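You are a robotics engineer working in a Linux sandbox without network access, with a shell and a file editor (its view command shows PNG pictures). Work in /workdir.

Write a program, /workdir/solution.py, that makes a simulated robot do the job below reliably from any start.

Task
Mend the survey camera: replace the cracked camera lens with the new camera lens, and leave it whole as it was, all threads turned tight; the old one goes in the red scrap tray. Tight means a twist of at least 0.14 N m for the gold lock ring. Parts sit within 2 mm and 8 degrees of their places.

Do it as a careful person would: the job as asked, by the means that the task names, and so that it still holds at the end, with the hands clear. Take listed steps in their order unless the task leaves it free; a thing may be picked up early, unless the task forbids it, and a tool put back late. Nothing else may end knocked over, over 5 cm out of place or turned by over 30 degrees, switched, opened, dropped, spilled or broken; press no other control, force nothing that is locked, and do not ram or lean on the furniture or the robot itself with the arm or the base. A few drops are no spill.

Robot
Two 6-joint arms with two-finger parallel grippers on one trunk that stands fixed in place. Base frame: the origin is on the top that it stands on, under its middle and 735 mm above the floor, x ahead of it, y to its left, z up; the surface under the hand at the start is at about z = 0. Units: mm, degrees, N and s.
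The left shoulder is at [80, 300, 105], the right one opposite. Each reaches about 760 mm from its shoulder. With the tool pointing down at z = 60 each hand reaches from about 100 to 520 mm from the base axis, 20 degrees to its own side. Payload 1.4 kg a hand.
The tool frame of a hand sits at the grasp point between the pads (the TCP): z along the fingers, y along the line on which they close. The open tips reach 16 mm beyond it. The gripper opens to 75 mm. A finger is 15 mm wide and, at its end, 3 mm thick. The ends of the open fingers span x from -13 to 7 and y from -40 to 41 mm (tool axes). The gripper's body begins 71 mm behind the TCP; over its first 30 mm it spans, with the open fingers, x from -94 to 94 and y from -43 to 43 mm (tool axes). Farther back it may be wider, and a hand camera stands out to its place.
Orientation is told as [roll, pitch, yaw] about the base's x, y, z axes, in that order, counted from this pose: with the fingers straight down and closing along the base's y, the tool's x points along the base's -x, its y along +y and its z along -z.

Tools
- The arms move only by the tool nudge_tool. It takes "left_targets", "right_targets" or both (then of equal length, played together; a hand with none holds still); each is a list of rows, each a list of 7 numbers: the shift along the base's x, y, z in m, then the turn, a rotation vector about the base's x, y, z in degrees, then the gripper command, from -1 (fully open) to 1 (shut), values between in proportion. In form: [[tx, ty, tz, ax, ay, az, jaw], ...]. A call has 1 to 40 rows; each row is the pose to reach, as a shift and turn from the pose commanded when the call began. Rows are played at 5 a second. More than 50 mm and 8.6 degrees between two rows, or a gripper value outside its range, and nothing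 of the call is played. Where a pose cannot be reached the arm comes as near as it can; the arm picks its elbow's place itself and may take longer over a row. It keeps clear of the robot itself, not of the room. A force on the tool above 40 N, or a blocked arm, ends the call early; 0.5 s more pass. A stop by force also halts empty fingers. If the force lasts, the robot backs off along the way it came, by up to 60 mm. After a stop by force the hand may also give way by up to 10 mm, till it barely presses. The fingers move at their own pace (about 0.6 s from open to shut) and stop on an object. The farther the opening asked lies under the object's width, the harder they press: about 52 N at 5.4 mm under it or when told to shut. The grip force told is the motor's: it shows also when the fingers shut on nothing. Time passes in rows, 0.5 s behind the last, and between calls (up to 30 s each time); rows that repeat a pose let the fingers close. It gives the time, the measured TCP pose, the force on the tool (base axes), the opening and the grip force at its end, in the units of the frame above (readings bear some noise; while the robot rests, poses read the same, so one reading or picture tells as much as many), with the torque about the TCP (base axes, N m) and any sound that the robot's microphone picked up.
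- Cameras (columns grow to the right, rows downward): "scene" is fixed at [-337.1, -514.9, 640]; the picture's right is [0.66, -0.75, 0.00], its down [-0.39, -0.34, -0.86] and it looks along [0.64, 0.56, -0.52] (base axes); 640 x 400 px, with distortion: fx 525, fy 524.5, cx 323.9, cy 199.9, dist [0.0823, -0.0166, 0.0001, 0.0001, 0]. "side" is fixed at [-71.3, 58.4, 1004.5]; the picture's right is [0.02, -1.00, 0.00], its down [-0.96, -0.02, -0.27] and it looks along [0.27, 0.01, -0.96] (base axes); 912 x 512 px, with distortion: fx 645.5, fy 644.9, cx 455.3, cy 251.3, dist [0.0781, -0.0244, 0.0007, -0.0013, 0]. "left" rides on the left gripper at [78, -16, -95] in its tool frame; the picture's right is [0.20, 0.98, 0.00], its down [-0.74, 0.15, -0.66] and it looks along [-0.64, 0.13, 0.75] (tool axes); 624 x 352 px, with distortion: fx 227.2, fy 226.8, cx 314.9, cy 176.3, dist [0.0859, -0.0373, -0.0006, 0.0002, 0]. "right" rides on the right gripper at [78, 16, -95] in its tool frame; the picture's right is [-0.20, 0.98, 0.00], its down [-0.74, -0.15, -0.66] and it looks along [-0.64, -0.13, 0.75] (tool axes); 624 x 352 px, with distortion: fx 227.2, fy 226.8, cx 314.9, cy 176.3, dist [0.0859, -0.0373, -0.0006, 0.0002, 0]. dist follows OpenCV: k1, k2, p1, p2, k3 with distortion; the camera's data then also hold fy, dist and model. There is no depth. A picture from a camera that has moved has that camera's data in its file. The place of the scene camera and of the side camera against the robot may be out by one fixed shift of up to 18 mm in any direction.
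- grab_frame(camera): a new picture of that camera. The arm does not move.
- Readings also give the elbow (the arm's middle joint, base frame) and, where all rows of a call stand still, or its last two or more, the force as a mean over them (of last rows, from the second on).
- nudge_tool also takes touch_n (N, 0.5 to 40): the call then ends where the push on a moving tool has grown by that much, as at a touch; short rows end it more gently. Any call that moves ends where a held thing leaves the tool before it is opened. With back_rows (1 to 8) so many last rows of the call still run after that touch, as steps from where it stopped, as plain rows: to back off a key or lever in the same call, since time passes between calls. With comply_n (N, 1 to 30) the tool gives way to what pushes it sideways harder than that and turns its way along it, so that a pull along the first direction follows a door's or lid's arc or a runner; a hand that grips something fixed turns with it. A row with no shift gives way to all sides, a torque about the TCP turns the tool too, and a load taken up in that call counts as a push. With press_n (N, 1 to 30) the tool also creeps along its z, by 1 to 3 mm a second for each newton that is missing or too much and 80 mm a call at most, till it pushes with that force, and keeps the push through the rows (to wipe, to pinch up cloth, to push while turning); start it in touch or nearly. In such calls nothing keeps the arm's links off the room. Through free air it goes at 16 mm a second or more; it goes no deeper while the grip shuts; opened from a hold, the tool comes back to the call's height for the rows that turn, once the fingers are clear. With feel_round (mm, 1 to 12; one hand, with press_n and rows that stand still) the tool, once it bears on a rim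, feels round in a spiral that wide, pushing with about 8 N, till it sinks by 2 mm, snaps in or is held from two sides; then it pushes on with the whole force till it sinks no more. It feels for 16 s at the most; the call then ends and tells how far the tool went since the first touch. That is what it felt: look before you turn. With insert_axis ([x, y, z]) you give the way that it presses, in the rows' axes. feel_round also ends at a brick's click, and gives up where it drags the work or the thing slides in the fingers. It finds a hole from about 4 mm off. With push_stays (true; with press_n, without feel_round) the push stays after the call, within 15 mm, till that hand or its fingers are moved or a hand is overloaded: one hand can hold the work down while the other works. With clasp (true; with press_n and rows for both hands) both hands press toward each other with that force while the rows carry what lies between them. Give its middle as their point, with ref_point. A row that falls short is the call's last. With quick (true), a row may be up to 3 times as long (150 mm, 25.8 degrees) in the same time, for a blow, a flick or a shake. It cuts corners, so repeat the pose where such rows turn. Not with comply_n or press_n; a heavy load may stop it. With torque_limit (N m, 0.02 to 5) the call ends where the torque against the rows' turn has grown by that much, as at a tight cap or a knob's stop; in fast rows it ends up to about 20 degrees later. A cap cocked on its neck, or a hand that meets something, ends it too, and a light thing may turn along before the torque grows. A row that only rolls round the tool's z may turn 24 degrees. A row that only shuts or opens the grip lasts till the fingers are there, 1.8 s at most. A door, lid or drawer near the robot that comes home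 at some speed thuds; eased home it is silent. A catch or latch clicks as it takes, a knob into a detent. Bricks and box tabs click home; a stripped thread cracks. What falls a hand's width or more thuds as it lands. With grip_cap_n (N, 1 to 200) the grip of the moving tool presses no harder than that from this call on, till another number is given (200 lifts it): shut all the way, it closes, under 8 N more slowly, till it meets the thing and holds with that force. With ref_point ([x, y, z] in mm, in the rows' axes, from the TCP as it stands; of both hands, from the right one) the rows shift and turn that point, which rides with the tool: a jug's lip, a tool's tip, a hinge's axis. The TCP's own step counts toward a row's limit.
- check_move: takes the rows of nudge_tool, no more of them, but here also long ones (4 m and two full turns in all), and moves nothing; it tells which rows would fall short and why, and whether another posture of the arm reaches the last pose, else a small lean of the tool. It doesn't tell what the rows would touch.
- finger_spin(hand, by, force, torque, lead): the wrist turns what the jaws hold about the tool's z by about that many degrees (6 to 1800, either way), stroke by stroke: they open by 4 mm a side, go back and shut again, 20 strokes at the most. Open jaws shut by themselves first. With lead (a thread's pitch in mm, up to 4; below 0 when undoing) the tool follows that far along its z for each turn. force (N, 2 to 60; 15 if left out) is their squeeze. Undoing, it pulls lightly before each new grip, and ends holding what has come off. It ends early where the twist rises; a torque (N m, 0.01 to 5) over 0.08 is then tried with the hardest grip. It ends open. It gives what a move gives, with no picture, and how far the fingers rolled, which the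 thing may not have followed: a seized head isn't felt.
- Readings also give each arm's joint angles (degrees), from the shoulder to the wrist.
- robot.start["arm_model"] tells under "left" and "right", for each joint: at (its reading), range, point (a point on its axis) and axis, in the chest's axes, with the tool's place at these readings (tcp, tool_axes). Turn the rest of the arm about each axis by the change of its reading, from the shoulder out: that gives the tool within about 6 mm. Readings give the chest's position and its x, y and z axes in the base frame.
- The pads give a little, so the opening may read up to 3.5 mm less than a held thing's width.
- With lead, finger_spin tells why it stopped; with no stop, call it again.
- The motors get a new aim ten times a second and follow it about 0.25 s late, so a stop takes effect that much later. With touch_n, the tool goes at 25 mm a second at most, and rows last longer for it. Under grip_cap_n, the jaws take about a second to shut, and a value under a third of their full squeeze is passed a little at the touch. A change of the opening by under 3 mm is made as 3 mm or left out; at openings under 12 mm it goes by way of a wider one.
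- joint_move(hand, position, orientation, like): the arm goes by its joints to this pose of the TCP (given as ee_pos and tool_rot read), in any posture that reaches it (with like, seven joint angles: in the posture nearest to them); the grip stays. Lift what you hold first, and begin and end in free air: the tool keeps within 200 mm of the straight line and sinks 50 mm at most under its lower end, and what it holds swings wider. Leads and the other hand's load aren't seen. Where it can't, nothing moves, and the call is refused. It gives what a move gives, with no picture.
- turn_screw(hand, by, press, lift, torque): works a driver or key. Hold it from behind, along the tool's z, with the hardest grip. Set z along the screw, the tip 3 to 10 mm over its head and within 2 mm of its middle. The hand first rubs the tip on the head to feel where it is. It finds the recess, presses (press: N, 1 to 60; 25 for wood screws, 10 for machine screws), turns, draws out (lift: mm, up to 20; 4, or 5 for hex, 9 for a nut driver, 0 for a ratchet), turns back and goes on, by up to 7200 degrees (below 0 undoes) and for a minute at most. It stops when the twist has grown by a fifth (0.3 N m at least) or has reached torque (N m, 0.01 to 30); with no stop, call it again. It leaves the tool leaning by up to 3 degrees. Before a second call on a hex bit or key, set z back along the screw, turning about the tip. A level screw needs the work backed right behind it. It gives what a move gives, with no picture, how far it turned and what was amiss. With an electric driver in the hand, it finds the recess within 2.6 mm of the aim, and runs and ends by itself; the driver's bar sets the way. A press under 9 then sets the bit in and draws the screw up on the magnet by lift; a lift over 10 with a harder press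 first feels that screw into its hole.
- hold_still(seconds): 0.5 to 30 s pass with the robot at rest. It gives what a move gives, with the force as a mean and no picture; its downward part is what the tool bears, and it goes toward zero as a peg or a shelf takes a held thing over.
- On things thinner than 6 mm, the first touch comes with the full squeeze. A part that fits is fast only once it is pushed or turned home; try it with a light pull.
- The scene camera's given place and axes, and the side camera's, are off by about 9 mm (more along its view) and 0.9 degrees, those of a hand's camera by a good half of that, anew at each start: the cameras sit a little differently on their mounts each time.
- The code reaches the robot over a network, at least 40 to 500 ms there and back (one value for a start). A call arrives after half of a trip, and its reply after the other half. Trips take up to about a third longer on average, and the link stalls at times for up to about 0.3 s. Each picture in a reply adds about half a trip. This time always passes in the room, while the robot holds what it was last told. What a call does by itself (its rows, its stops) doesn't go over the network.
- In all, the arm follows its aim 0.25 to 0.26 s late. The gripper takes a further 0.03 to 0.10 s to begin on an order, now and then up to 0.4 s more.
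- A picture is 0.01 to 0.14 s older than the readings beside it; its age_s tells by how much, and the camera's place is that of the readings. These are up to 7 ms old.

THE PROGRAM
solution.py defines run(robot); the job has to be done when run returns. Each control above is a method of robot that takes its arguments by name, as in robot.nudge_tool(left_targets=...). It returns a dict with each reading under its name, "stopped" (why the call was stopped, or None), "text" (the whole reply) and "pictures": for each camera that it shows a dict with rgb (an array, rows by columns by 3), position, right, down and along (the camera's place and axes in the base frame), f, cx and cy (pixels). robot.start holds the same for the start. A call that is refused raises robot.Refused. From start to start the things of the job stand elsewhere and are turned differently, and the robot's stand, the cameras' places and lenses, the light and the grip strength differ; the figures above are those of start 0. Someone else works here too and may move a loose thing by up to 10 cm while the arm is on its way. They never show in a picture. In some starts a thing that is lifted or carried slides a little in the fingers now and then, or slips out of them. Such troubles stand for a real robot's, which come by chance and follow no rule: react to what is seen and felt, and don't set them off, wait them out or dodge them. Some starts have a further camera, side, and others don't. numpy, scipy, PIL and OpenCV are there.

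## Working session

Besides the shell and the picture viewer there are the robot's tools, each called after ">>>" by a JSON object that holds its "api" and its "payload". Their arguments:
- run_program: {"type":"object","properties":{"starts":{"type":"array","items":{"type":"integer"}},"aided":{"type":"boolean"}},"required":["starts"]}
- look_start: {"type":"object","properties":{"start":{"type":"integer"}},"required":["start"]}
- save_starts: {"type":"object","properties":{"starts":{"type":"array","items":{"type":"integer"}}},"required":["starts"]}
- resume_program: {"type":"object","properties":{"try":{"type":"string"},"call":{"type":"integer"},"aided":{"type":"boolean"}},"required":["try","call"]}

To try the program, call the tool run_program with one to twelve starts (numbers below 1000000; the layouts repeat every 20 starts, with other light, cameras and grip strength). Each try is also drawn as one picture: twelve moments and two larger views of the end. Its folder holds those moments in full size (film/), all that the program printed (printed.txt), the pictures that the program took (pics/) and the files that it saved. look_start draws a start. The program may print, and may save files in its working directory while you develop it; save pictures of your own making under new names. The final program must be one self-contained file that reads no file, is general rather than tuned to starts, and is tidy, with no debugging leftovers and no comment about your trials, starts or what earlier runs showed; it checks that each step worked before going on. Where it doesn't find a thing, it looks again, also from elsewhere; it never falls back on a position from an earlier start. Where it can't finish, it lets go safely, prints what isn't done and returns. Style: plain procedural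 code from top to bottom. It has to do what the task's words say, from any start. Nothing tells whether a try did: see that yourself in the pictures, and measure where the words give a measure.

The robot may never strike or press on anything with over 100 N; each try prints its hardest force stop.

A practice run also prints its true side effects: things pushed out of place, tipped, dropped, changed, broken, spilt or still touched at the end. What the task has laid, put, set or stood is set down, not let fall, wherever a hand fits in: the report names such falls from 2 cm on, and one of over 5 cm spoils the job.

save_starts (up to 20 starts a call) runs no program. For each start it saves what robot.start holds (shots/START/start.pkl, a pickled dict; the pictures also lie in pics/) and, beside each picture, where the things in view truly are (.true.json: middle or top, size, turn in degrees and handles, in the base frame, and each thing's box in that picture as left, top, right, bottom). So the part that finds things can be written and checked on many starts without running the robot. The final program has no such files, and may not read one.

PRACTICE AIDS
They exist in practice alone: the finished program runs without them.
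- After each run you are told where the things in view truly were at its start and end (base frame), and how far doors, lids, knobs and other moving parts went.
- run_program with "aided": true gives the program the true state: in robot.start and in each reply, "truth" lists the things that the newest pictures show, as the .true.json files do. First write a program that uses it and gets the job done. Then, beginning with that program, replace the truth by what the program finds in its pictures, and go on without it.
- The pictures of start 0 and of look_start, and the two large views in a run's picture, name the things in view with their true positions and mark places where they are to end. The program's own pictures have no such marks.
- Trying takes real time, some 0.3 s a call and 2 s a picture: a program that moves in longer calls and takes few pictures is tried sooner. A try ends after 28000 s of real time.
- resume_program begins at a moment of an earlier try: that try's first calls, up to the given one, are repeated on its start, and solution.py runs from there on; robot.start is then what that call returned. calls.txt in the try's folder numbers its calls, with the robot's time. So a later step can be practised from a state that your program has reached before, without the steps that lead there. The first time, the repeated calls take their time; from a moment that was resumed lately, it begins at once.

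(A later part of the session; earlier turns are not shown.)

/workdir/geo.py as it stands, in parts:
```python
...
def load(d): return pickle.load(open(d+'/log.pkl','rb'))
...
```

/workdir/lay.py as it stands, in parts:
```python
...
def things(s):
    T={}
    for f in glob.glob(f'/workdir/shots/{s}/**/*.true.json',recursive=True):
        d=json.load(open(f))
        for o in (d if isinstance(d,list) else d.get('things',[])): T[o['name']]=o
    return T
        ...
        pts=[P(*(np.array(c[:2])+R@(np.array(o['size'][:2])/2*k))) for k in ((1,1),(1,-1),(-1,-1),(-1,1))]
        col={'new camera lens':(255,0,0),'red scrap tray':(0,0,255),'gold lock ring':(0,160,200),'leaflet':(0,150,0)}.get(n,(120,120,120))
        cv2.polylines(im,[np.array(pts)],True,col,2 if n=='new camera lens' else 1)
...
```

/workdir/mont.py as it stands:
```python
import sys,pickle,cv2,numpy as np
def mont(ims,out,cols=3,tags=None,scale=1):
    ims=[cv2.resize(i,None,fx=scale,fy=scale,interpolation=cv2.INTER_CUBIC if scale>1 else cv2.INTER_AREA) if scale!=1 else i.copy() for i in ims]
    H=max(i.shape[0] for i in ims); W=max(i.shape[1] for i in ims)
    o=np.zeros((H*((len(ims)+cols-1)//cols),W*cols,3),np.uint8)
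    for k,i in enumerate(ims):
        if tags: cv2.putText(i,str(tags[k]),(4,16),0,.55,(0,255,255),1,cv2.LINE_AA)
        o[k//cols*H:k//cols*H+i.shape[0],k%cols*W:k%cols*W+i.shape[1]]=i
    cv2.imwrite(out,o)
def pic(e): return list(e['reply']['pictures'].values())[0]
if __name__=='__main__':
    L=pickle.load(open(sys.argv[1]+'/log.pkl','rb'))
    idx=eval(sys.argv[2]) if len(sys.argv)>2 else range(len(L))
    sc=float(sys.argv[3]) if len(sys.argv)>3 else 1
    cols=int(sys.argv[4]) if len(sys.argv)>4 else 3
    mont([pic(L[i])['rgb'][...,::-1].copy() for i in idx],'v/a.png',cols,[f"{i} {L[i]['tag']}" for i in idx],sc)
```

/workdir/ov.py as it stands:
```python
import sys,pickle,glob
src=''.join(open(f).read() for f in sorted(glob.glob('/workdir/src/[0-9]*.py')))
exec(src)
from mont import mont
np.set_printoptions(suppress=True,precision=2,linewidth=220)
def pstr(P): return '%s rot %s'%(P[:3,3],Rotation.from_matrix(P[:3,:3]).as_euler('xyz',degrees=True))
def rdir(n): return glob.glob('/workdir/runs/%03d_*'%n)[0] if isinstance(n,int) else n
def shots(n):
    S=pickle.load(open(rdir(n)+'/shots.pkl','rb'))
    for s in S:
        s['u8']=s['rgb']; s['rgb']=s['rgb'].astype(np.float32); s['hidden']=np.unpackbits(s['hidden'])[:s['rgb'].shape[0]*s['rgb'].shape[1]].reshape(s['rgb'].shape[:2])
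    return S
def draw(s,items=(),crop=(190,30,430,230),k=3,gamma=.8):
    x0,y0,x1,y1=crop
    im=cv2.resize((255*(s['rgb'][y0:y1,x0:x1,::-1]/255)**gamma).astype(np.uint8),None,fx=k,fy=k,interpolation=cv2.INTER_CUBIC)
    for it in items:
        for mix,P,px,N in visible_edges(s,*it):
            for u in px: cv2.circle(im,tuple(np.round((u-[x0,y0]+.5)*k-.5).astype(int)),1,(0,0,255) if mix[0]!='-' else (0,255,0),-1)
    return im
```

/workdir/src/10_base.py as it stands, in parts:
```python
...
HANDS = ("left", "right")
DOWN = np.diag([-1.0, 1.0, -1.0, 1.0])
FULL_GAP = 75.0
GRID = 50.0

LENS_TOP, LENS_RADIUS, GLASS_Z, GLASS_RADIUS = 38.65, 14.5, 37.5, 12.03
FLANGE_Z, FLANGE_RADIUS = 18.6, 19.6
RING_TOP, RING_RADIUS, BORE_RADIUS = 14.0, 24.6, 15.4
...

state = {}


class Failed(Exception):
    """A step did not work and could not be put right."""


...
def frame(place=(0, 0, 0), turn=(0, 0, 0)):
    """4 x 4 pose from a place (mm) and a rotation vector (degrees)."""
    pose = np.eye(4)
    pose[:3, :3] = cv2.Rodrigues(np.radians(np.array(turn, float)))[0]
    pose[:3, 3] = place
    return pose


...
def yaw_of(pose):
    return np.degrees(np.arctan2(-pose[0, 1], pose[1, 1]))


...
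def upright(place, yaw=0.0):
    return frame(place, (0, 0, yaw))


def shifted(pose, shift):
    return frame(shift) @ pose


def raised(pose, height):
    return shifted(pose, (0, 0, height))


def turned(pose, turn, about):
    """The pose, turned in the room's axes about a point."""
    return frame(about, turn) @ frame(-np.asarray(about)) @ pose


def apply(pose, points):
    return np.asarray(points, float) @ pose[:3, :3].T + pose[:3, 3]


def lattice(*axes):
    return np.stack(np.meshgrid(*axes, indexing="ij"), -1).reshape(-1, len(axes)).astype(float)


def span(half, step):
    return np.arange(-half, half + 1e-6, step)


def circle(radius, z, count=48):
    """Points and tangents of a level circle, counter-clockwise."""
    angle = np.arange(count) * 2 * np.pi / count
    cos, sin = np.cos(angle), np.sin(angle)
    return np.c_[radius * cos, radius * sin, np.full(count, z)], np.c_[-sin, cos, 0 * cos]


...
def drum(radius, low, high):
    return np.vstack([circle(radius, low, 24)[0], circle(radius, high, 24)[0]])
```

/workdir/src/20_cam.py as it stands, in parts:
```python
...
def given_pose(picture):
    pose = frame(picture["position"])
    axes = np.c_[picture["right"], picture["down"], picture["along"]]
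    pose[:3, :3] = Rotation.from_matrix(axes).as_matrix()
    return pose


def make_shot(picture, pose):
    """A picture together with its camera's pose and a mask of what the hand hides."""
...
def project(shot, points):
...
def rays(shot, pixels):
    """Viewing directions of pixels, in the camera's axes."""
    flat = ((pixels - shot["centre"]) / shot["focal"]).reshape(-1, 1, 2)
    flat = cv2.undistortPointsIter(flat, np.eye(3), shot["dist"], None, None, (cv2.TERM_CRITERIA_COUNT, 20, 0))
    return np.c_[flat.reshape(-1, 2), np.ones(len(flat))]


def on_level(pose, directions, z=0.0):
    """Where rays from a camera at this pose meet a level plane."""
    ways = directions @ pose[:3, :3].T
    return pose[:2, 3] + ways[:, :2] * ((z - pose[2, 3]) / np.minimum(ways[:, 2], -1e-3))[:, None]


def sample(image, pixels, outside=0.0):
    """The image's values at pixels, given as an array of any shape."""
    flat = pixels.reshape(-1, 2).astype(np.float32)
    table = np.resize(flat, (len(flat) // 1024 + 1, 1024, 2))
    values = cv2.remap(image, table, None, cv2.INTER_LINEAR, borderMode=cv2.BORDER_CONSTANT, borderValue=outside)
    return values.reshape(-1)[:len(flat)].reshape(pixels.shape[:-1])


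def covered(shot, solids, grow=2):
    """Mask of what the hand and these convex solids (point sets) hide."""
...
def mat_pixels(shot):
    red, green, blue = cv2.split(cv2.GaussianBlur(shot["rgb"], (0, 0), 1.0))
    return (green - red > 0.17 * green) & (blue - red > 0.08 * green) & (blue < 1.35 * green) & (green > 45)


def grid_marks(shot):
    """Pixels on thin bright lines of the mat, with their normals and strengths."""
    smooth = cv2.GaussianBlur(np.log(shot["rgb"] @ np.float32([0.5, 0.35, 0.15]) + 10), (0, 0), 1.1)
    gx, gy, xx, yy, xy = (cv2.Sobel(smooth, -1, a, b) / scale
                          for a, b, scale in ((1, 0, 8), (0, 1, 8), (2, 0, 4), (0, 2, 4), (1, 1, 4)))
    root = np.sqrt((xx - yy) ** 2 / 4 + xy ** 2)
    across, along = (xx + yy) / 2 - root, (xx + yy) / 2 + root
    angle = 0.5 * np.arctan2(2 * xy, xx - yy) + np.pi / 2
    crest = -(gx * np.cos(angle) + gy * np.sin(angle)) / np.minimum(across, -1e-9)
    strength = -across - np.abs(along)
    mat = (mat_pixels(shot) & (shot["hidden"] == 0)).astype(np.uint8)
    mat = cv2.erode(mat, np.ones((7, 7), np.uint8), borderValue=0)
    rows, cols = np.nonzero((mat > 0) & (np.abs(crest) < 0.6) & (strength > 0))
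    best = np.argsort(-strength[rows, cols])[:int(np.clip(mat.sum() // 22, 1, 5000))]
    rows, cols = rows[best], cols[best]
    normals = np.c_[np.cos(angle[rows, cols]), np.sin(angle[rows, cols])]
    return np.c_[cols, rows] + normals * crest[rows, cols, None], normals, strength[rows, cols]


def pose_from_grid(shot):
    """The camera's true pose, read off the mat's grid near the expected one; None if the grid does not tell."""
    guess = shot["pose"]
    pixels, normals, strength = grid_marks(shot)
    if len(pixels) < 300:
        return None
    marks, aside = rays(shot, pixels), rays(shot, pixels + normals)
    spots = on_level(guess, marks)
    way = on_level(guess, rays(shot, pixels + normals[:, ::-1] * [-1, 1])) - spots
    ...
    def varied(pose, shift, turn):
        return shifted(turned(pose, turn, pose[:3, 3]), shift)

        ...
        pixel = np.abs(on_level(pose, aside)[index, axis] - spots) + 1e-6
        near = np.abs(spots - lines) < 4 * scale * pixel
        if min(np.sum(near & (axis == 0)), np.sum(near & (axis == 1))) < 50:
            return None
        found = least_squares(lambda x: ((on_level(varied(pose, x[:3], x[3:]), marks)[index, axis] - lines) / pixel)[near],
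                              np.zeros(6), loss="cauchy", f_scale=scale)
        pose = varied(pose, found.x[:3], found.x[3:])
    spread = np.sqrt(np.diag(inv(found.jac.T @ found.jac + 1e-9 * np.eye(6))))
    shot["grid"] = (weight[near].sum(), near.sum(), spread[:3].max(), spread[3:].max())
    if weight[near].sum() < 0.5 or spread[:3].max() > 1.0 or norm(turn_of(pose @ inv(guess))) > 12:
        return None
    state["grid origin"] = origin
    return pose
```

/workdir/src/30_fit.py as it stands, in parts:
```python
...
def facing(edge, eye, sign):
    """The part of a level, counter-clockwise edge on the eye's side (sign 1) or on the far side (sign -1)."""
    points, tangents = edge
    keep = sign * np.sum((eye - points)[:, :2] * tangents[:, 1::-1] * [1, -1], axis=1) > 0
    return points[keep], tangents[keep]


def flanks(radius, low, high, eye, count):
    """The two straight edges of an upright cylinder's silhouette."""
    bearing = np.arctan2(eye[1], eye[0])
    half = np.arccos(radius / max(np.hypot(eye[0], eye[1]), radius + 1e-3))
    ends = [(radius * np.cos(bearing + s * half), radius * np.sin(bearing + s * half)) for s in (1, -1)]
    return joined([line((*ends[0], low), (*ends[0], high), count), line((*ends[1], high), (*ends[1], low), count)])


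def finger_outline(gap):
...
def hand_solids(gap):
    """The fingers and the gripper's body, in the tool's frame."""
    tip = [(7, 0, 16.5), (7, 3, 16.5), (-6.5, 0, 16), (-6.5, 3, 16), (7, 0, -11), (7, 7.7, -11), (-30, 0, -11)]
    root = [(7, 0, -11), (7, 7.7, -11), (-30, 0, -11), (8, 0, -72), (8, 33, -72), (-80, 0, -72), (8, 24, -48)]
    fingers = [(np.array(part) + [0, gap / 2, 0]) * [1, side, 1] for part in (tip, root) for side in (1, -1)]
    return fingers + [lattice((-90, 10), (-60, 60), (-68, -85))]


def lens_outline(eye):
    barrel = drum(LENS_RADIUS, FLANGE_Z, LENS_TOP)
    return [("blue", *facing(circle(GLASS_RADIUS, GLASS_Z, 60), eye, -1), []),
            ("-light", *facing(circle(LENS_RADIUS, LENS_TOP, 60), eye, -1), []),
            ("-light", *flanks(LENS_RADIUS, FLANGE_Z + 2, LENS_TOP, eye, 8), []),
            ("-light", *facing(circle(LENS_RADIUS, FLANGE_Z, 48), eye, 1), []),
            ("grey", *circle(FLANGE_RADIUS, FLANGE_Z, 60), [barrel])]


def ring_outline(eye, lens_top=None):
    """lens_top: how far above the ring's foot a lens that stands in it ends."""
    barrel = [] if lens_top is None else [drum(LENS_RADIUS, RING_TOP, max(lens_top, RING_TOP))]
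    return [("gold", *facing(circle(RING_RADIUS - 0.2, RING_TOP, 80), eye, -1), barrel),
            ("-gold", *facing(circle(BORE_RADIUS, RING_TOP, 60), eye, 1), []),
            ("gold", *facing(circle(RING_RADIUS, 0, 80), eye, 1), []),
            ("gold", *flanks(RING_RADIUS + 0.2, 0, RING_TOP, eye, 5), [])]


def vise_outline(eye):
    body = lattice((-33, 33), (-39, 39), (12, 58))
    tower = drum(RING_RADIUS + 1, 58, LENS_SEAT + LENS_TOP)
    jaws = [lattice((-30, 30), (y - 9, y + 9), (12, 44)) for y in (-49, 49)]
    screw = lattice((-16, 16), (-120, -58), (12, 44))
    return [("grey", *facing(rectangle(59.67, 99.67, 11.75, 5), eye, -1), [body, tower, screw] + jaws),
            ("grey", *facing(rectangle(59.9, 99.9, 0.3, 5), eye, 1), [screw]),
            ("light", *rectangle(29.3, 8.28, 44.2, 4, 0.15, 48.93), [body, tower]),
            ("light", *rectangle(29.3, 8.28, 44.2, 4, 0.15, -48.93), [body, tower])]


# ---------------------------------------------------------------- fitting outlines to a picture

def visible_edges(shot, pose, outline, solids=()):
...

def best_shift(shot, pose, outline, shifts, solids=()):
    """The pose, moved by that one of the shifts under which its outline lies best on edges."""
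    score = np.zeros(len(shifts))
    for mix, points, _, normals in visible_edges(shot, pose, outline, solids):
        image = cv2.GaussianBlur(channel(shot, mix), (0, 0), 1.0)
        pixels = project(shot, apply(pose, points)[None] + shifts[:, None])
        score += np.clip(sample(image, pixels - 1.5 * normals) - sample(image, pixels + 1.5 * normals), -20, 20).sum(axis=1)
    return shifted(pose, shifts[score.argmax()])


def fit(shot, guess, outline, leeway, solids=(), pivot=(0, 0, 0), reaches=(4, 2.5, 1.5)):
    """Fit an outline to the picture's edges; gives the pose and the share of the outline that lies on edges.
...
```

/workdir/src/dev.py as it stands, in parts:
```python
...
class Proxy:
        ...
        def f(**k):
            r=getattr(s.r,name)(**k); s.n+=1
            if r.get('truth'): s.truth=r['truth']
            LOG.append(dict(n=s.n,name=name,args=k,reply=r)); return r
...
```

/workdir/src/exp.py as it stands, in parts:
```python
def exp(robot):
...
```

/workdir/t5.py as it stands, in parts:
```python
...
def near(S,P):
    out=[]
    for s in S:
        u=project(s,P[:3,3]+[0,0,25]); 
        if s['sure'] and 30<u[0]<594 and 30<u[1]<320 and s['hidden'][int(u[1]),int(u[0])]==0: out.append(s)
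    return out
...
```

```bash
cd /workdir && mkdir -p old && cp -r src old/src1 && rm src/40_move.py && python3 - <<'E'
import re
p='src/10_base.py'; s=open(p).read()
a=s.index('LENS_TOP, LENS_RADIUS'); b=s.index('state = {}')
s=s[:a]+'''LENS_TOP, LENS_RADIUS, GLASS_RADIUS = 38.1, 14.6, 12.3
FLANGE_Z, FLANGE_RADIUS, SPIGOT_RADIUS = 18.0, 19.5, 15.3
RING_TOP, RING_RADIUS, BORE_RADIUS = 14.2, 24.5, 15.4
COLLAR_TOP, COLLAR_BORE, COLLAR_RADIUS = 78.0, 16.1, 21.0
LENS_SEAT, RING_SEAT, RING_LOOSE = 63.35, 71.85, 74.4
TRAY_FLOOR, TRAY_TOP = 4.0, 30.0

'''+s[b:]
s=s.replace('''class Failed(Exception):
    """A step did not work and could not be put right."""
''','''class Setback(Exception):
    """A step did not work, but may be tried again."""


class Failed(Exception):
    """A step did not work and could not be put right."""
''')
s=s.replace('''def lattice(*axes):''','''def twists(poses, others):
    """Shift and turn (room axes) that lead from each of the others to each of the poses."""
    poses, others = np.reshape(poses, (-1, 4, 4)), np.reshape(others, (-1, 4, 4))
    turns = Rotation.from_matrix(poses[:, :3, :3] @ others[:, :3, :3].transpose(0, 2, 1))
    return np.c_[poses[:, :3, 3] - others[:, :3, 3], turns.as_rotvec(degrees=True)]


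def twisted(poses, changes):
    """The poses, each shifted and turned about its own origin."""
    poses = np.broadcast_to(poses, (len(changes), 4, 4)).copy()
    poses[:, :3, :3] = Rotation.from_rotvec(changes[:, 3:], degrees=True).as_matrix() @ poses[:, :3, :3]
    poses[:, :3, 3] += changes[:, :3]
    return poses


def apart(pose, other):
    """Distance and angle between two poses."""
    twist = twists(pose, other)[0]
    return norm(twist[:3]), norm(twist[3:])


def beside(pose, other):
    """Level distance between two poses."""
    return norm(pose[:2, 3] - other[:2, 3])


def lattice(*axes):''')
open(p,'w').write(s)

p='src/20_cam.py'; s=open(p).read()
s=s.replace('def pose_from_grid(shot):','def pose_from_grid(shot, pivot):').replace('turned(pose, turn, pose[:3, 3])','turned(pose, turn, pivot)')
s=s.replace('''    shot["grid"] = (weight[near].sum(), near.sum(), spread[:3].max(), spread[3:].max())\n''','')
open(p,'w').write(s)

p='src/30_fit.py'; s=open(p).read()
a=s.index('def lens_outline'); b=s.index('def vise_outline')
s=s[:a]+'''def lens_outline(eye):
    return [("blue", *facing(circle(GLASS_RADIUS + 0.1, LENS_TOP - 1.8, 60), eye, -1), []),
            ("blue", *facing(circle(GLASS_RADIUS, LENS_TOP, 60), eye, 1), []),
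            ("-light", *facing(circle(LENS_RADIUS, LENS_TOP, 60), eye, -1), []),
            ("-light", *flanks(LENS_RADIUS, FLANGE_Z + 2, LENS_TOP, eye, 8), []),
            ("-light", *facing(circle(LENS_RADIUS, FLANGE_Z, 48), eye, 1), [])]


def held_lens_outline(eye):
    flange = drum(FLANGE_RADIUS - 1, FLANGE_Z - 3, FLANGE_Z)
    return lens_outline(eye) + [("-light", *facing(circle(SPIGOT_RADIUS, 0, 90), eye, 1), [flange])]


def ring_outline(eye, inside=()):
    top = circle(RING_RADIUS, RING_TOP, 80)
    return [("gold", *facing(top, eye, -1), inside),
            ("red", *facing(top, eye, 1), []),
            ("-gold", *facing(circle(BORE_RADIUS, RING_TOP, 60), eye, 1), []),
            ("gold", *facing(circle(RING_RADIUS - 0.5, 0, 80), eye, 1), []),
            ("gold", *flanks(RING_RADIUS, 0, RING_TOP, eye, 5), [])]


def mounted_ring_outline(eye):
    return ring_outline(eye, [drum(LENS_RADIUS, RING_TOP, LENS_SEAT + LENS_TOP - RING_SEAT)])


def collar_outline(eye):
    return [("-light", *circle(COLLAR_BORE, COLLAR_TOP, 60), []), ("light", *circle(COLLAR_RADIUS, COLLAR_TOP, 80), [])]


'''+s[b:]
s=s.replace('''def best_shift(shot, pose, outline, shifts, solids=()):
    """The pose, moved by that one of the shifts under which its outline lies best on edges."""''','''def edge_scores(shot, pose, outline, shifts, solids=()):
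    """How well an outline lies on edges under each of the shifts."""''')
s=s.replace('''    return shifted(pose, shifts[score.argmax()])
''','''    return score


def best_shift(shot, pose, outline, shifts, solids=()):
    return shifted(pose, shifts[edge_scores(shot, pose, outline, shifts, solids).argmax()])
''')
open(p,'w').write(s)
E
cat > src/40_arm.py <<'E'


# ---------------------------------------------------------------- the arms and where they truly are

def begin(robot):
    state.clear()
    state.update(robot=robot, reply=robot.start, things={}, held=None, busy=None, mat=np.zeros(MAP_SHAPE, bool))
    chest = frame(robot.start["chest position"])
    chest[:3, :3] = np.transpose(robot.start["chest axes"])
    for hand in HANDS:
        model = robot.start["arm_model"][hand]
        joints = norm(model["axis"], axis=1) > 0.5
        at, axes, points, ranges = (np.array(model[key], float)[joints] for key in ("at", "axis", "point", "range"))
        ranges[2, 0] = max(ranges[2, 0], LEAST_ELBOW)
        tool = frame(model["tcp"])
        tool[:3, :3] = Rotation.from_matrix(np.transpose(model["tool_axes"])).as_matrix()
        state[hand] = {"joints": joints, "at": at, "axes": axes @ chest[:3, :3].T, "points": apply(chest, points),
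                       "ranges": ranges, "tool": chest @ tool, "gap": FULL_GAP, "calibrated": False,
                       "mount": inv(read_pose(hand)) @ given_pose(robot.start["pictures"][hand]),
                       "seen at": np.zeros((0, 6)), "seen errors": np.zeros((0, 6)),
                       "joint error": np.zeros(6), "fixed error": np.zeros(6), "local errors": np.zeros((0, 6))}


def reading(hand, name):
    return np.array(state["reply"][hand + "_" + name], float)


def read_pose(hand):
    """The tool's pose as the motors tell it."""
    pose = frame(reading(hand, "ee_pos"))
    pose[:3, :3] = Rotation.from_euler("xyz", reading(hand, "tool_rot"), degrees=True).as_matrix()
    return pose @ DOWN


def joint_angles(hand):
    return reading(hand, "joint angles")[None, state[hand]["joints"]]


def chain(hand, angles):
    """Tool poses as they would be read at these joint angles, and their Jacobians."""
    arm = state[hand]
    poses, axes, points = np.tile(np.eye(4), (len(angles), 1, 1)), [], []
    for axis, point, turns in zip(arm["axes"], arm["points"], (angles - arm["at"]).T):
        axes.append(poses[:, :3, :3] @ axis)
        points.append(poses[:, :3, :3] @ point + poses[:, :3, 3])
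        poses[:, :3, :3] = Rotation.from_rotvec(axes[-1] * turns[:, None], degrees=True).as_matrix() @ poses[:, :3, :3]
        poses[:, :3, 3] = points[-1] - poses[:, :3, :3] @ point
    poses = poses @ arm["tool"]
    columns = [np.c_[np.radians(np.cross(axis, poses[:, :3, 3] - point)), axis] for axis, point in zip(axes, points)]
    return poses, np.stack(columns, -1)


def closeness(angles, others):
    return np.exp(-0.5 * np.sum((angles[:, None] - others) ** 2, axis=2) / 60 ** 2)


def errors_at(hand, angles, jacobians):
    """Shift and turn from the tool's reading to its true pose, at these joint angles."""
    arm = state[hand]
    return jacobians @ arm["joint error"] + arm["fixed error"] + closeness(angles, arm["seen at"]) @ arm["local errors"]


def learn(hand, tool):
    """Add a true pose of the tool to those seen before, and fit the arm's errors to them (a Gaussian process)."""
    arm = state[hand]
    angles = arm["seen at"] = np.vstack([arm["seen at"], joint_angles(hand)])[-40:]
    errors = arm["seen errors"] = np.vstack([arm["seen errors"], twists(tool, read_pose(hand))])[-40:]
    joint, fixed, noise, scale = 2.0, 30.0, 0.5, np.diag([1, 1, 1, 0.1, 0.1, 0.1])
    jacobians = chain(hand, angles)[1].reshape(-1, 6)
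    kernel = joint * jacobians @ jacobians.T + np.kron(fixed + closeness(angles, angles) + noise * np.eye(len(angles)), scale)
    weights = np.linalg.solve(kernel, errors.ravel())
    arm["joint error"], arm["local errors"] = joint * jacobians.T @ weights, weights.reshape(-1, 6) @ scale
    arm["fixed error"] = fixed * arm["local errors"].sum(axis=0) + noise * arm["local errors"][-1]


def tool_pose(hand):
    """The tool's true pose."""
    angles = joint_angles(hand)
    return twisted(read_pose(hand), errors_at(hand, angles, chain(hand, angles)[1]))[0]


def polar(hand, places):
    """Distance and bearing of places from the foot of an arm."""
    way = np.asarray(places)[..., :2] - state[hand]["points"][0, :2]
    return norm(way, axis=-1), np.degrees(np.arctan2(way[..., 1], way[..., 0]))


def solve(hand, poses):
    """For true tool poses: joint angles, degrees left to the nearest joint's end, and the poses as they would be read."""
    arm, poses = state[hand], np.array(poses)
    angles = np.tile(arm["at"], (len(poses), 1))
    angles[:, 0] = arm["axes"][0, 2] * polar(hand, poses[:, :3, 3])[1]
    for _ in range(16):
        reads, jacobians = chain(hand, angles)
        errors = errors_at(hand, angles, jacobians)
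        misses = twists(poses, twisted(reads, errors))
        if np.abs(misses).max() < 0.05:
            break
        across = jacobians.transpose(0, 2, 1)
        steps = np.linalg.solve(across @ jacobians + 1e-3 * np.eye(6), across @ misses[..., None])[..., 0]
        angles += steps / np.maximum(np.abs(steps).max(axis=1, keepdims=True) / 30, 1)
    room = np.minimum(angles - arm["ranges"][:, 0], arm["ranges"][:, 1] - angles).min(axis=1)
    return angles, room - 10 * norm(misses, axis=1), twisted(poses, -errors)


def calibrate(hand, picture):
    """Find how the hand's camera sits on its mount, from the open fingers in its picture."""
    arm, shot = state[hand], make_shot(picture, np.eye(4))
    fingers = finger_outline(reading(hand, "finger_gap"))
    tool = best_shift(shot, inv(arm["mount"]), lambda eye: fingers, lattice(span(12, 1), span(12, 1), span(26, 2)))
    tool, share = fit(shot, tool, lambda eye: fingers, (5, 5, 5, 0.4, 0.4, 0.4), pivot=arm["mount"][:3, 3])
    if share > 0.7:
        arm["mount"], arm["calibrated"] = inv(tool), True


def look(hand):
    """A picture from the hand's camera; the grid in it tells where the hand truly is, and where the mat is bare."""
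    arm, picture = state[hand], state["robot"].grab_frame(camera=hand)["pictures"][hand]
    if not arm["calibrated"]:
        calibrate(hand, picture)
    tool = tool_pose(hand)
    shot = make_shot(picture, tool @ arm["mount"])
    shot["hidden"] = covered(shot, [apply(tool, solid) for solid in hand_solids(reading(hand, "finger_gap"))])
    pose = pose_from_grid(shot, tool[:3, 3]) if arm["calibrated"] else None
    shot["sure"] = pose is not None
    if shot["sure"]:
        shot["pose"] = pose
        learn(hand, pose @ inv(arm["mount"]))
        state["mat"] |= bare(shot, MAP).reshape(MAP_SHAPE) & (norm(MAP - pose[:3, 3], axis=1) < 3 * pose[2, 3]).reshape(MAP_SHAPE)
    return shot


# ---------------------------------------------------------------- moving

def rows_for(hand, reads, start):
    changes = twists(reads, start) * [0.001, 0.001, 0.001, 1, 1, 1]
    return np.c_[changes, np.full(len(changes), 1 - 2 * state[hand]["gap"] / FULL_GAP)].tolist()


def move(hand, poses, step=25.0, turn_step=8.0, rest=1, **options):
    """Send the tool through true poses on straight lines; False where one of the stops in options ended it."""
    reads = [read_pose(hand)]
    for goal in solve(hand, poses)[2]:
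        twist = twists(goal, reads[-1])
        count = int(np.ceil(max(norm(twist[0, :3]) / step, norm(twist[0, 3:]) / turn_step, 1)))
        reads += list(twisted(reads[-1], twist * np.arange(1, count + 1)[:, None] / count))
    reads += reads[-1:] * rest
    for first in range(1, len(reads), 21):
        rows = rows_for(hand, reads[first:first + 21], reads[first - 1])
        state["reply"] = state["robot"].nudge_tool(**{hand + "_targets": rows}, **options)
        stopped = state["reply"]["stopped"]
        if stopped and "as asked" in stopped.replace("as was", "as").replace("the amount", "as"):
            return False
        if stopped:
            raise Setback(stopped)
    return True


def settle(hand, goal):
    """Take up what the soft joints left short of the goal."""
    for _ in range(3):
        distance, angle = apart(goal, tool_pose(hand))
        if distance < 1.0 and angle < 0.8:
            return
        if distance > 25 or angle > 10:
            raise Setback("the hand fell short")
        move(hand, [goal])


def aloft(hand, pose):
    """The pose at travelling height, leaning outward as far as the arm needs, and its joint angles."""
    top = raised(pose, max(TRAVEL_HEIGHT - pose[2, 3], 0))
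    bearing = np.radians(polar(hand, top[:3, 3])[1])
    leans = np.arange(0, 50, 4)
    options = twisted(top, leans[:, None] * [0, 0, 0, np.sin(bearing), -np.cos(bearing), 0])
    angles, room, _ = solve(hand, options)
    best = np.argmax(np.minimum(room, 4) - 0.01 * leans)
    return options[best], angles[best]


def route(hand, goal):
    """Poses that lead up, over and down to the goal."""
    first, last = (aloft(hand, pose)[1] for pose in (tool_pose(hand), goal))
    angles = np.linspace(first, last, int(np.abs(last - first).max() / 6) + 2)
    reads, jacobians = chain(hand, angles)
    return [*twisted(reads, errors_at(hand, angles, jacobians)), goal]


def can_reach(hand, goal):
    poses = route(hand, goal)
    rows = rows_for(hand, solve(hand, poses[:-2:3] + poses[-2:])[2], read_pose(hand))
    return "fall short" not in state["robot"].check_move(**{hand + "_targets": rows})["text"]


def grip_pose(place, yaw, lean=0.0, depth=0.0):
    """The tool over a place that lies depth beyond its TCP; it leans about the line on which the fingers close."""
    return upright(place, yaw) @ frame(turn=(0, -lean, 0)) @ DOWN @ frame((0, 0, -depth))


def park(hand):
    foot = state[hand]["points"][0]
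    side = upright((*foot[:2], TRAVEL_HEIGHT), 35 * np.sign(foot[1]))
    move(hand, route(hand, side @ grip_pose((220, 0, 0), 0, 8)))
    state["busy"] = None


def travel(hand, goal):
    """Bring a hand to the goal, with the other one out of its way."""
    if state["busy"] not in (None, hand):
        park(state["busy"])
    state["busy"] = hand
    move(hand, route(hand, goal))
    distance, angle = apart(goal, tool_pose(hand))
    if distance > 25 or angle > 10:
        raise Setback("the hand fell short")


def set_gap(hand, gap, rise=0.0, **options):
    state[hand]["gap"] = gap
    move(hand, [raised(tool_pose(hand), rise)], rest=3, **options)
E
python3 - <<'E'
p='/workdir/src/10_base.py'; s=open(p).read()
s=s.replace('''GRID = 50.0
''','''GRID = 50.0
TRAVEL_HEIGHT = 140.0
LEAST_ELBOW = 32.0
''')
open(p,'w').write(s)
p='/workdir/src/20_cam.py'; s=open(p).read()
s=s.replace('''def grid_marks(shot):''','''def bare(shot, points):
    """Whether the picture shows bare mat at each of these points."""
    if "bare" not in shot:
        mat = (mat_pixels(shot) & (shot["hidden"] == 0)).astype(np.uint8)
        shot["bare"] = cv2.morphologyEx(cv2.medianBlur(mat, 5), cv2.MORPH_OPEN, np.ones((5, 5), np.uint8))
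    return sample(shot["bare"], project(shot, points)) > 0


def grid_marks(shot):''')
open(p,'w').write(s)
E
cat > src/50_room.py <<'E'


# ---------------------------------------------------------------- what stands where

CELL = 4.0
MAP_X, MAP_Y = np.arange(-100, 760, CELL), np.arange(-700, 700, CELL)
MAP, MAP_SHAPE = lattice(MAP_X, MAP_Y, [0]), (len(MAP_X), len(MAP_Y))
E
python3 - <<'E'
import pickle
d=pickle.load(open('/workdir/shots/3/start.pkl','rb')); print(d['chest position'],d['chest axes'])
for s in range(0,40,3):
    d=pickle.load(open(f'/workdir/shots/{s}/start.pkl','rb')); print(s,d['chest position'],d['arm_model']['left']['point'][0],d['left_ee_pos'],d['left_ft_force'])
E
```

```text
[-0.1, 0.0, 105.0] [[1.0, 0.0, 0.0], [0.0, 1.0, 0.0], [0.0, 0.0, 1.0]]
0 [-0.1, -0.0, 105.0] [60.0, 300.0, -40.9] [398.9, 296.7, 123.1] [0.2, -0.6, 0.0]
3 [-0.1, 0.0, 105.0] [60.0, 300.0, -40.9] [398.8, 296.4, 131.2] [-0.1, -0.9, -0.3]
6 [0.0, -0.2, 105.1] [60.0, 300.0, -40.9] [399.6, 296.3, 130.3] [0.2, -0.3, -0.3]
9 [-0.1, -0.1, 104.8] [60.0, 300.0, -40.9] [308.6, 297.2, 129.8] [0.0, 0.0, -0.6]
12 [-0.1, 0.0, 105.0] [60.0, 300.0, -40.9] [400.0, 296.3, 130.2] [-0.6, -0.4, 0.1]
15 [0.1, 0.0, 105.1] [60.0, 300.0, -40.9] [399.7, 296.1, 129.3] [-0.2, 0.0, 0.4]
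18 [0.0, -0.1, 105.1] [60.0, 300.0, -40.9] [399.4, 296.5, 130.3] [-0.3, 0.3, -0.1]
21 [-0.1, -0.0, 105.0] [60.0, 300.0, -40.9] [388.7, 218.3, 139.3] [-0.5, 0.7, -0.2]
24 [-0.0, 0.1, 105.0] [60.0, 300.0, -40.9] [399.6, 296.8, 119.5] [-0.8, -0.4, 0.2]
27 [0.2, -0.1, 105.1] [60.0, 300.0, -40.9] [308.4, 296.5, 129.7] [-0.7, -1.0, -0.4]
30 [-0.0, 0.1, 105.0] [60.0, 300.0, -40.9] [399.3, 296.9, 134.6] [-1.6, 0.2, 0.2]
33 [-0.1, 0.2, 105.2] [60.0, 300.0, -40.9] [399.5, 296.6, 133.0] [-0.2, 0.3, -0.5]
36 [0.0, -0.1, 105.3] [60.0, 300.0, -40.9] [399.7, 296.7, 130.0] [-1.3, -0.3, 0.4]
39 [0.1, 0.1, 104.9] [60.0, 300.0, -40.9] [399.7, 296.4, 107.1] [-0.6, -0.5, 0.1]
```

```bash
cd /workdir && python3 - <<'E'
p='/workdir/src/40_arm.py'; s=open(p).read()
s=s.replace('''        if stopped and "as asked" in stopped.replace("as was", "as").replace("the amount", "as"):
''','''        if stopped and "torque grew" in stopped:
''').replace("False where one of the stops in options ended it","False where a torque limit ended it")
open(p,'w').write(s)
E
cat > src/50_room.py <<'E'


# ---------------------------------------------------------------- what stands where

CELL = 4.0
MAP_X, MAP_Y = np.arange(-100, 760, CELL), np.arange(-700, 700, CELL)
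MAP, MAP_SHAPE = lattice(MAP_X, MAP_Y, [0]), (len(MAP_X), len(MAP_Y))

# Per kind of thing, the boxes that it fills: x from, x to, y from, y to, top.
BOXES = {"vise": [(-60, 60, -100, 100, 12), (-33, 48, -39, 39, 60), (-30, 30, -58, 58, 45), (-22, 22, -122, -58, 46),
                  (-21, 21, -21, 21, COLLAR_TOP)],
         "tray": [(-65, 65, -50, 50, TRAY_FLOOR), (-66, -61, -50, 50, TRAY_TOP), (61, 66, -50, 50, TRAY_TOP),
                  (-65, 65, -51, -46, TRAY_TOP), (-65, 65, 46, 51, TRAY_TOP)],
         "ring": [(-25, 25, -25, 25, RING_TOP)],
         "lens": [(-19, 19, -19, 19, LENS_TOP)]}


def kind_of(name):
    return name.split()[-1]


def known_heights(without=None):
    heights = np.zeros(len(MAP), np.float32)
    for name, pose in state["things"].items():
        x, y, _ = apply(inv(upright(pose[:3, 3], yaw_of(pose))), MAP).T
        for x0, x1, y0, y1, top in BOXES[kind_of(name)] if name != without else ():
            heights = np.maximum(heights, (pose[2, 3] + top) * ((x >= x0) & (x <= x1) & (y >= y0) & (y <= y1)))
    return heights.reshape(MAP_SHAPE).astype(np.float32)


def depth_in(mask):
    return CELL * cv2.distanceTransform(mask.astype(np.uint8), cv2.DIST_L2, 5)


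def height_map():
    """How high things may stand: known ones by their boxes, all else that is no bare mat as a steep hill."""
    known = known_heights()
    return np.maximum(known, np.minimum(1.7 * depth_in(~state["mat"] & (known == 0)), 280))


def on_map(image, points):
    return sample(image, (np.asarray(points)[..., 1::-1] - [MAP_Y[0], MAP_X[0]]) / CELL)


def patches(shot, colour, z):
    """Middle, sides and yaw of each patch of a colour, taken to lie at height z."""
    red, green, blue = cv2.split(cv2.GaussianBlur(shot["rgb"], (0, 0), 0.8))
    mask = {"blue": (blue > 1.3 * green) & (blue > 1.5 * red) & (blue > 40),
            "gold": (red > 1.5 * blue) & (green > 1.3 * blue) & (red < 1.6 * green) & (red > 50),
            "red": (red > 1.7 * green) & (red > 1.7 * blue) & (red > 50)}[colour]
    mask = cv2.morphologyEx((mask & (shot["hidden"] == 0)).astype(np.uint8), cv2.MORPH_CLOSE, np.ones((5, 5), np.uint8))
    found = []
    for contour in cv2.findContours(mask, cv2.RETR_EXTERNAL, cv2.CHAIN_APPROX_NONE)[0]:
        if cv2.contourArea(contour) > 12:
            middle, sides, yaw = cv2.minAreaRect(np.float32(on_level(shot["pose"], rays(shot, contour[:, 0]), z)))
            if norm(middle - shot["pose"][:2, 3]) < 3 * shot["pose"][2, 3]:
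                found.append((np.array(middle), np.sort(sides), yaw + 90 * (sides[1] > sides[0])))
    return found


def mat_round(shot, pose, edge):
    """The share of bare mat on an edge drawn round a thing."""
    points = apply(pose, edge[0]) * [1, 1, 0]
    shown = sample(shot["hidden"], project(shot, points), 1) == 0
    return bare(shot, points).sum() / max(shown.sum(), 0.4 * len(points))
E
cat > t7.py <<'E'
from ov import *
from lay import things
def patchtest(run,st):
    S=shots(run); T=things(st%20)
    L=np.array(T['new camera lens']['centre'][:2]); V=np.array(T['gold lock ring']['centre'][:2]); R=np.array(T['red scrap tray']['centre'][:2])
    for i,s in enumerate(S):
        for m,sd,yaw in patches(s,'blue',37):
            if not (8<sd[0] and sd[1]<50): continue
            P=best_shift(s,upright((*m,0)),lens_outline,lattice(span(8,1),span(8,1),[0]))
            P,sh=fit(s,P,lens_outline,(4,4,0,0,0,0),reaches=(2.5,1.5))
            out['lens'].append((norm(P[:2,3]-L)<25,st,i,sh,mat_round(s,P,circle(32,0)),*sd,norm(m-s['pose'][:2,3])))
        for m,sd,yaw in patches(s,'gold',82):
            if not (15<sd[0] and sd[1]<110): continue
            P=best_shift(s,upright((*m,RING_SEAT)),mounted_ring_outline,lattice(span(16,1),span(16,1),[0]))
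            P,sh=fit(s,P,mounted_ring_outline,(4,4,0,0,0,0),reaches=(2.5,1.5))
            out['ring'].append((norm(P[:2,3]-V)<25,st,i,sh,mat_round(s,P,circle(125,0)),*sd,norm(m-s['pose'][:2,3])))
        for m,sd,yaw in patches(s,'red',22):
            if not (30<sd[0]): continue
            out['tray'].append((norm(m-R)<45,st,i,yaw,mat_round(s,upright((*m,0)),circle(95,0)),*sd,norm(m-s['pose'][:2,3])))
out=dict(lens=[],ring=[],tray=[])
for r in sorted(glob.glob('runs/014_*')): patchtest(r,int(r.split('start')[1]))
for k,v in out.items():
    v=np.array(v,float); print(k); print(v[v[:,0]==1][:,1:]); f=v[v[:,0]==0]; print(' false',len(f)); print(f[np.argsort(-(f[:,3] if k!='tray' else f[:,5]))][:8,1:])
E
python3 t7.py
```

```text
lens
[[  1.     1.     0.97   0.89  25.46  25.69  94.14]
 [  1.     2.     0.86   0.88  20.07  24.33 137.67]
 [  1.     3.     0.9    0.85  23.93  25.25 154.31]
 [ 11.     0.     0.98   0.88  12.48  25.09 224.7 ]
 [ 11.     1.     0.93   0.83  25.89  26.2  185.32]
 [ 12.     1.     0.96   0.71  24.44  24.55 101.04]
 [ 12.     2.     0.93   0.6   23.52  25.15 144.11]
 [ 12.     3.     0.94   0.6   24.26  25.36 156.61]
 [ 13.     0.     0.92   1.    24.64  25.68  88.45]
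 [ 13.     1.     0.75   0.83  19.    24.82 144.98]
 [ 13.     2.     0.81   0.85  21.45  23.59 168.44]
 [ 13.     3.     0.9    0.85  22.15  24.67 157.03]
 [  2.     0.     0.83   0.83  16.39  27.88 189.74]
 [  2.     1.     0.89   0.62  25.9   28.8  251.3 ]
 [  2.     2.     0.82   0.71  26.57  27.45 278.96]
 [  2.     3.     0.88   0.73  27.6   28.3  257.01]
 [  2.     7.     0.91   0.25  18.69  20.87 492.24]
 [  3.     2.     0.98   0.83  25.39  25.72 208.96]
 [  3.     3.     0.96   0.77  20.53  26.06 248.73]
 [  3.     6.     0.82   0.85  25.89  25.9  489.92]
 [  4.     1.     0.96   0.74  25.45  25.59 225.83]
 [  4.     3.     0.9    0.79  23.9   24.1  308.55]
 [  4.     7.     0.9    0.79  23.23  24.38 402.59]
 [  5.     1.     0.94   0.76  23.3   26.43 124.09]
 [  5.     3.     0.95   0.81  23.49  24.75 200.11]
 [  5.     7.     0.28   0.1   32.42  33.79 509.92]
 [  6.     1.     0.96   0.83  25.29  25.37 221.02]
 [  6.     2.     0.85   0.83  24.48  26.63 264.9 ]
 [  6.     3.     0.81   0.79  23.59  25.9  271.81]
 [  7.     0.     1.     1.    24.58  25.22  16.64]
 [  7.     1.     0.99   0.83  25.1   25.45  55.29]
 [  7.     2.     0.82   0.81  24.03  25.42 119.78]
 [  7.     3.     0.85   0.77  23.26  24.86 151.78]
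 [  8.     0.     0.97   1.    18.17  25.34  75.07]
 [  8.     1.     0.91   0.83  23.81  24.06 128.06]
 [  8.     2.     0.89   0.83  21.73  24.97 162.  ]
 [  8.     3.     0.9    0.85  22.38  24.13 164.62]
 [  9.     0.     0.83   0.98  24.62  25.51  78.71]
 [  9.     1.     0.89   0.96  18.81  26.31  87.53]
 [  9.     2.     0.91   1.    24.77  25.73  82.06]
 [  9.     3.     0.98   1.    24.63  24.9   77.3 ]]
 false 56
[[  3.     2.     0.79   0.17   8.39  23.46 355.  ]
 [  5.     2.     0.62   0.    12.42  17.97 478.39]
 [  1.     0.     0.6    0.    21.92  23.09 369.97]
 [  7.     0.     0.58   0.    15.85  23.85 307.46]
 [  2.     2.     0.55   0.08  20.51  27.19 534.93]
 [  1.     1.     0.53   0.    21.42  22.6  422.1 ]
 [  9.     1.     0.52   0.    16.18  20.98 374.23]
 [  8.     3.     0.52   0.    17.14  25.68 545.3 ]]
ring
[[  1.     1.     0.82   0.72  29.13  60.92 232.18]
 [  1.     3.     0.9    0.78  16.98  66.43 295.3 ]
 [ 11.     1.     0.9    0.8   49.47  53.09 199.68]
 [ 12.     1.     0.97   0.82  48.93  54.63 194.01]
 [ 12.     2.     0.88   0.81  46.97  55.77 225.86]
 [ 12.     3.     0.95   0.98  15.73  57.49 213.33]
 [ 13.     1.     0.89   0.82  48.26  64.23 330.84]
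 [ 13.     2.     0.84   0.82  45.48  65.15 382.64]
 [ 13.     5.     0.85   0.84  37.68  67.26 335.27]
 [ 13.     6.     0.82   0.77  47.3   62.21 375.06]
 [  2.     1.     0.84   0.81  35.71  65.84 339.82]
 [  2.     2.     0.61   0.77  45.53  62.75 378.83]
 [  2.     5.     0.84   0.8   44.6   68.17 332.06]
 [  2.     6.     0.78   0.75  45.11  64.26 372.57]
 [  2.     7.     0.77   0.71  45.93  65.67 377.1 ]
 [  3.     1.     0.95   0.83  49.66  52.98 190.2 ]
 [  3.     2.     0.84   0.95  16.27  54.13 249.98]
 [  3.     3.     0.93   0.87  48.73  57.8  262.05]
 [  4.     6.     0.8    0.9   24.43  63.97 349.48]
 [  4.     7.     0.75   0.79  46.87  63.51 359.09]
 [  5.     3.     0.62   0.79  42.95  67.75 345.9 ]
 [  5.     7.     0.84   0.82  44.9   59.69 347.71]
 [  6.     3.     0.63   0.72  46.5   67.77 401.24]
 [  6.     5.     0.97   0.96  25.94  63.16 236.76]
 [  7.     1.     0.97   0.83  49.94  50.16 173.58]
 [  7.     3.     0.9    0.75  47.42  58.32 258.64]
 [  7.     7.     0.34   0.77  31.83  40.72 431.76]
 [  8.     1.     0.77   0.59  50.71  63.31 338.04]
 [  8.     2.     0.82   0.44  48.41  66.38 379.82]
 [  8.     5.     0.73   0.56  47.03  66.16 329.61]
 [  9.     3.     0.86   0.84  50.36  66.6  301.79]
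 [  9.     7.     0.59   0.77  42.91  70.83 397.98]]
 false 86
[[ 12.     3.     0.54   0.85  15.15  29.63 612.99]
 [  8.     0.     0.51   0.34  20.57  66.07 361.69]
 [  9.     0.     0.46   0.32  18.54  51.56 228.47]
 [  4.     6.     0.46   0.57  16.98  74.31 329.68]
 [  2.     2.     0.45   0.26  18.35  42.44 714.34]
 [  9.     4.     0.41   0.    23.33  26.02 559.6 ]
 [  7.     2.     0.4    0.52  17.64  58.29 641.8 ]
 [ 12.     1.     0.4    0.31  39.85  66.16 399.29]]
tray
[[  1.     3.    86.46   0.62  73.57 160.99 518.77]
 [  1.     5.    85.91   0.93 103.82 133.86 117.11]
 [  1.     6.    85.95   0.86 100.67 138.51 162.42]
 [  1.     7.    85.69   0.8  100.72 140.47 171.05]
 [ 11.     5.    86.11   0.82 104.09 138.69 165.67]
 [ 11.     6.    86.05   0.88 100.93 143.17 223.46]
 [ 11.     7.    85.52   0.81 100.29 144.1  238.14]
 [ 12.     5.    85.47   0.7  105.03 145.1  226.86]
 [ 12.     6.    68.87   0.81  88.16 165.32 269.54]
 [ 12.     7.   100.26   0.79  38.26 147.32 261.12]
 [ 13.     4.    86.05   0.91 108.77 132.85 148.16]
 [ 13.     5.    85.77   0.95 110.93 132.65 181.69]
 [ 13.     6.    85.98   0.86 107.61 135.89 182.01]
 [ 13.     7.    85.93   0.92 102.8  137.26 145.06]
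 [  2.     4.    86.09   0.89 110.91 133.12 148.81]
 [  2.     5.    85.81   0.91 113.   132.81 185.26]
 [  2.     6.    86.14   0.88 110.33 135.13 187.77]
 [  2.     7.    86.07   0.95 107.6  137.02 176.76]
 [  3.     3.    85.48   0.56  99.41 131.16 466.82]
 [  3.     5.    85.59   0.84 101.86 138.33 158.79]
 [  3.     6.    86.06   0.95 100.92 142.61 210.11]
 [  3.     7.    86.24   0.83  99.9  143.74 223.  ]
 [  4.     4.    85.65   0.93 105.47 134.14 101.5 ]
 [  4.     5.    85.75   0.93 106.83 133.27 129.51]
 [  4.     6.    85.99   0.94 104.55 135.34 143.13]
 [  4.     7.    85.95   0.87 102.84 136.89 140.13]
 [  5.     4.   176.18   1.    96.5  101.97  36.87]
 [  5.     5.    85.65   1.    67.52 132.97  61.14]
 [  5.     6.    85.94   0.88 101.84 135.05 104.8 ]
 [  5.     7.    85.87   0.89 101.11 134.72 131.06]
 [  6.     3.    88.98   0.5   96.77 135.44 607.98]
 [  6.     4.    85.99   0.94 102.75 133.85  80.03]
 [  6.     5.    86.14   0.97 104.59 133.54  83.5 ]
 [  6.     6.    86.06   0.94 103.14 133.69  78.18]
 [  6.     7.    85.86   0.94 102.47 134.39  73.71]
 [  7.     3.    85.59   0.52 100.07 170.58 492.25]
 [  7.     5.    82.01   1.    41.46 140.06 147.29]
 [  7.     6.    86.04   0.85 101.46 144.59 207.3 ]
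 [  7.     7.    85.1    0.83 102.1  146.37 228.37]
 [  8.     4.    86.24   0.88 110.66 133.33 152.51]
 [  8.     5.   176.38   0.86 105.23 113.49 183.18]
 [  8.     6.    85.7    0.83 112.24 132.86 191.61]
 [  8.     7.    86.47   0.86 110.22 134.37 192.12]
 [  9.     3.    82.35   0.52  95.32 178.39 535.26]
 [  9.     5.    81.79   1.    43.75 136.26  94.41]
 [  9.     6.    86.06   0.82 102.35 139.88 153.46]
 [  9.     7.    86.2    0.76 103.98 141.15 186.46]]
 false 18
[[  8.     3.    45.72   0.58  56.22  99.46 527.38]
 [  1.     4.    28.93   1.04  51.85 115.94  53.37]
 [ 12.     3.   154.26   0.6   50.93 186.55 672.28]
 [  9.     3.   141.13   0.31  48.68 177.14 686.28]
 [  9.     2.   157.45   0.6   43.04 143.68 690.61]
 [ 12.     1.   159.53   0.83  42.42 186.06 674.14]
 [ 11.     3.    79.47   0.71  41.31 111.64 463.17]
 [ 11.     1.   153.86   0.31  41.   178.97 673.08]]
```

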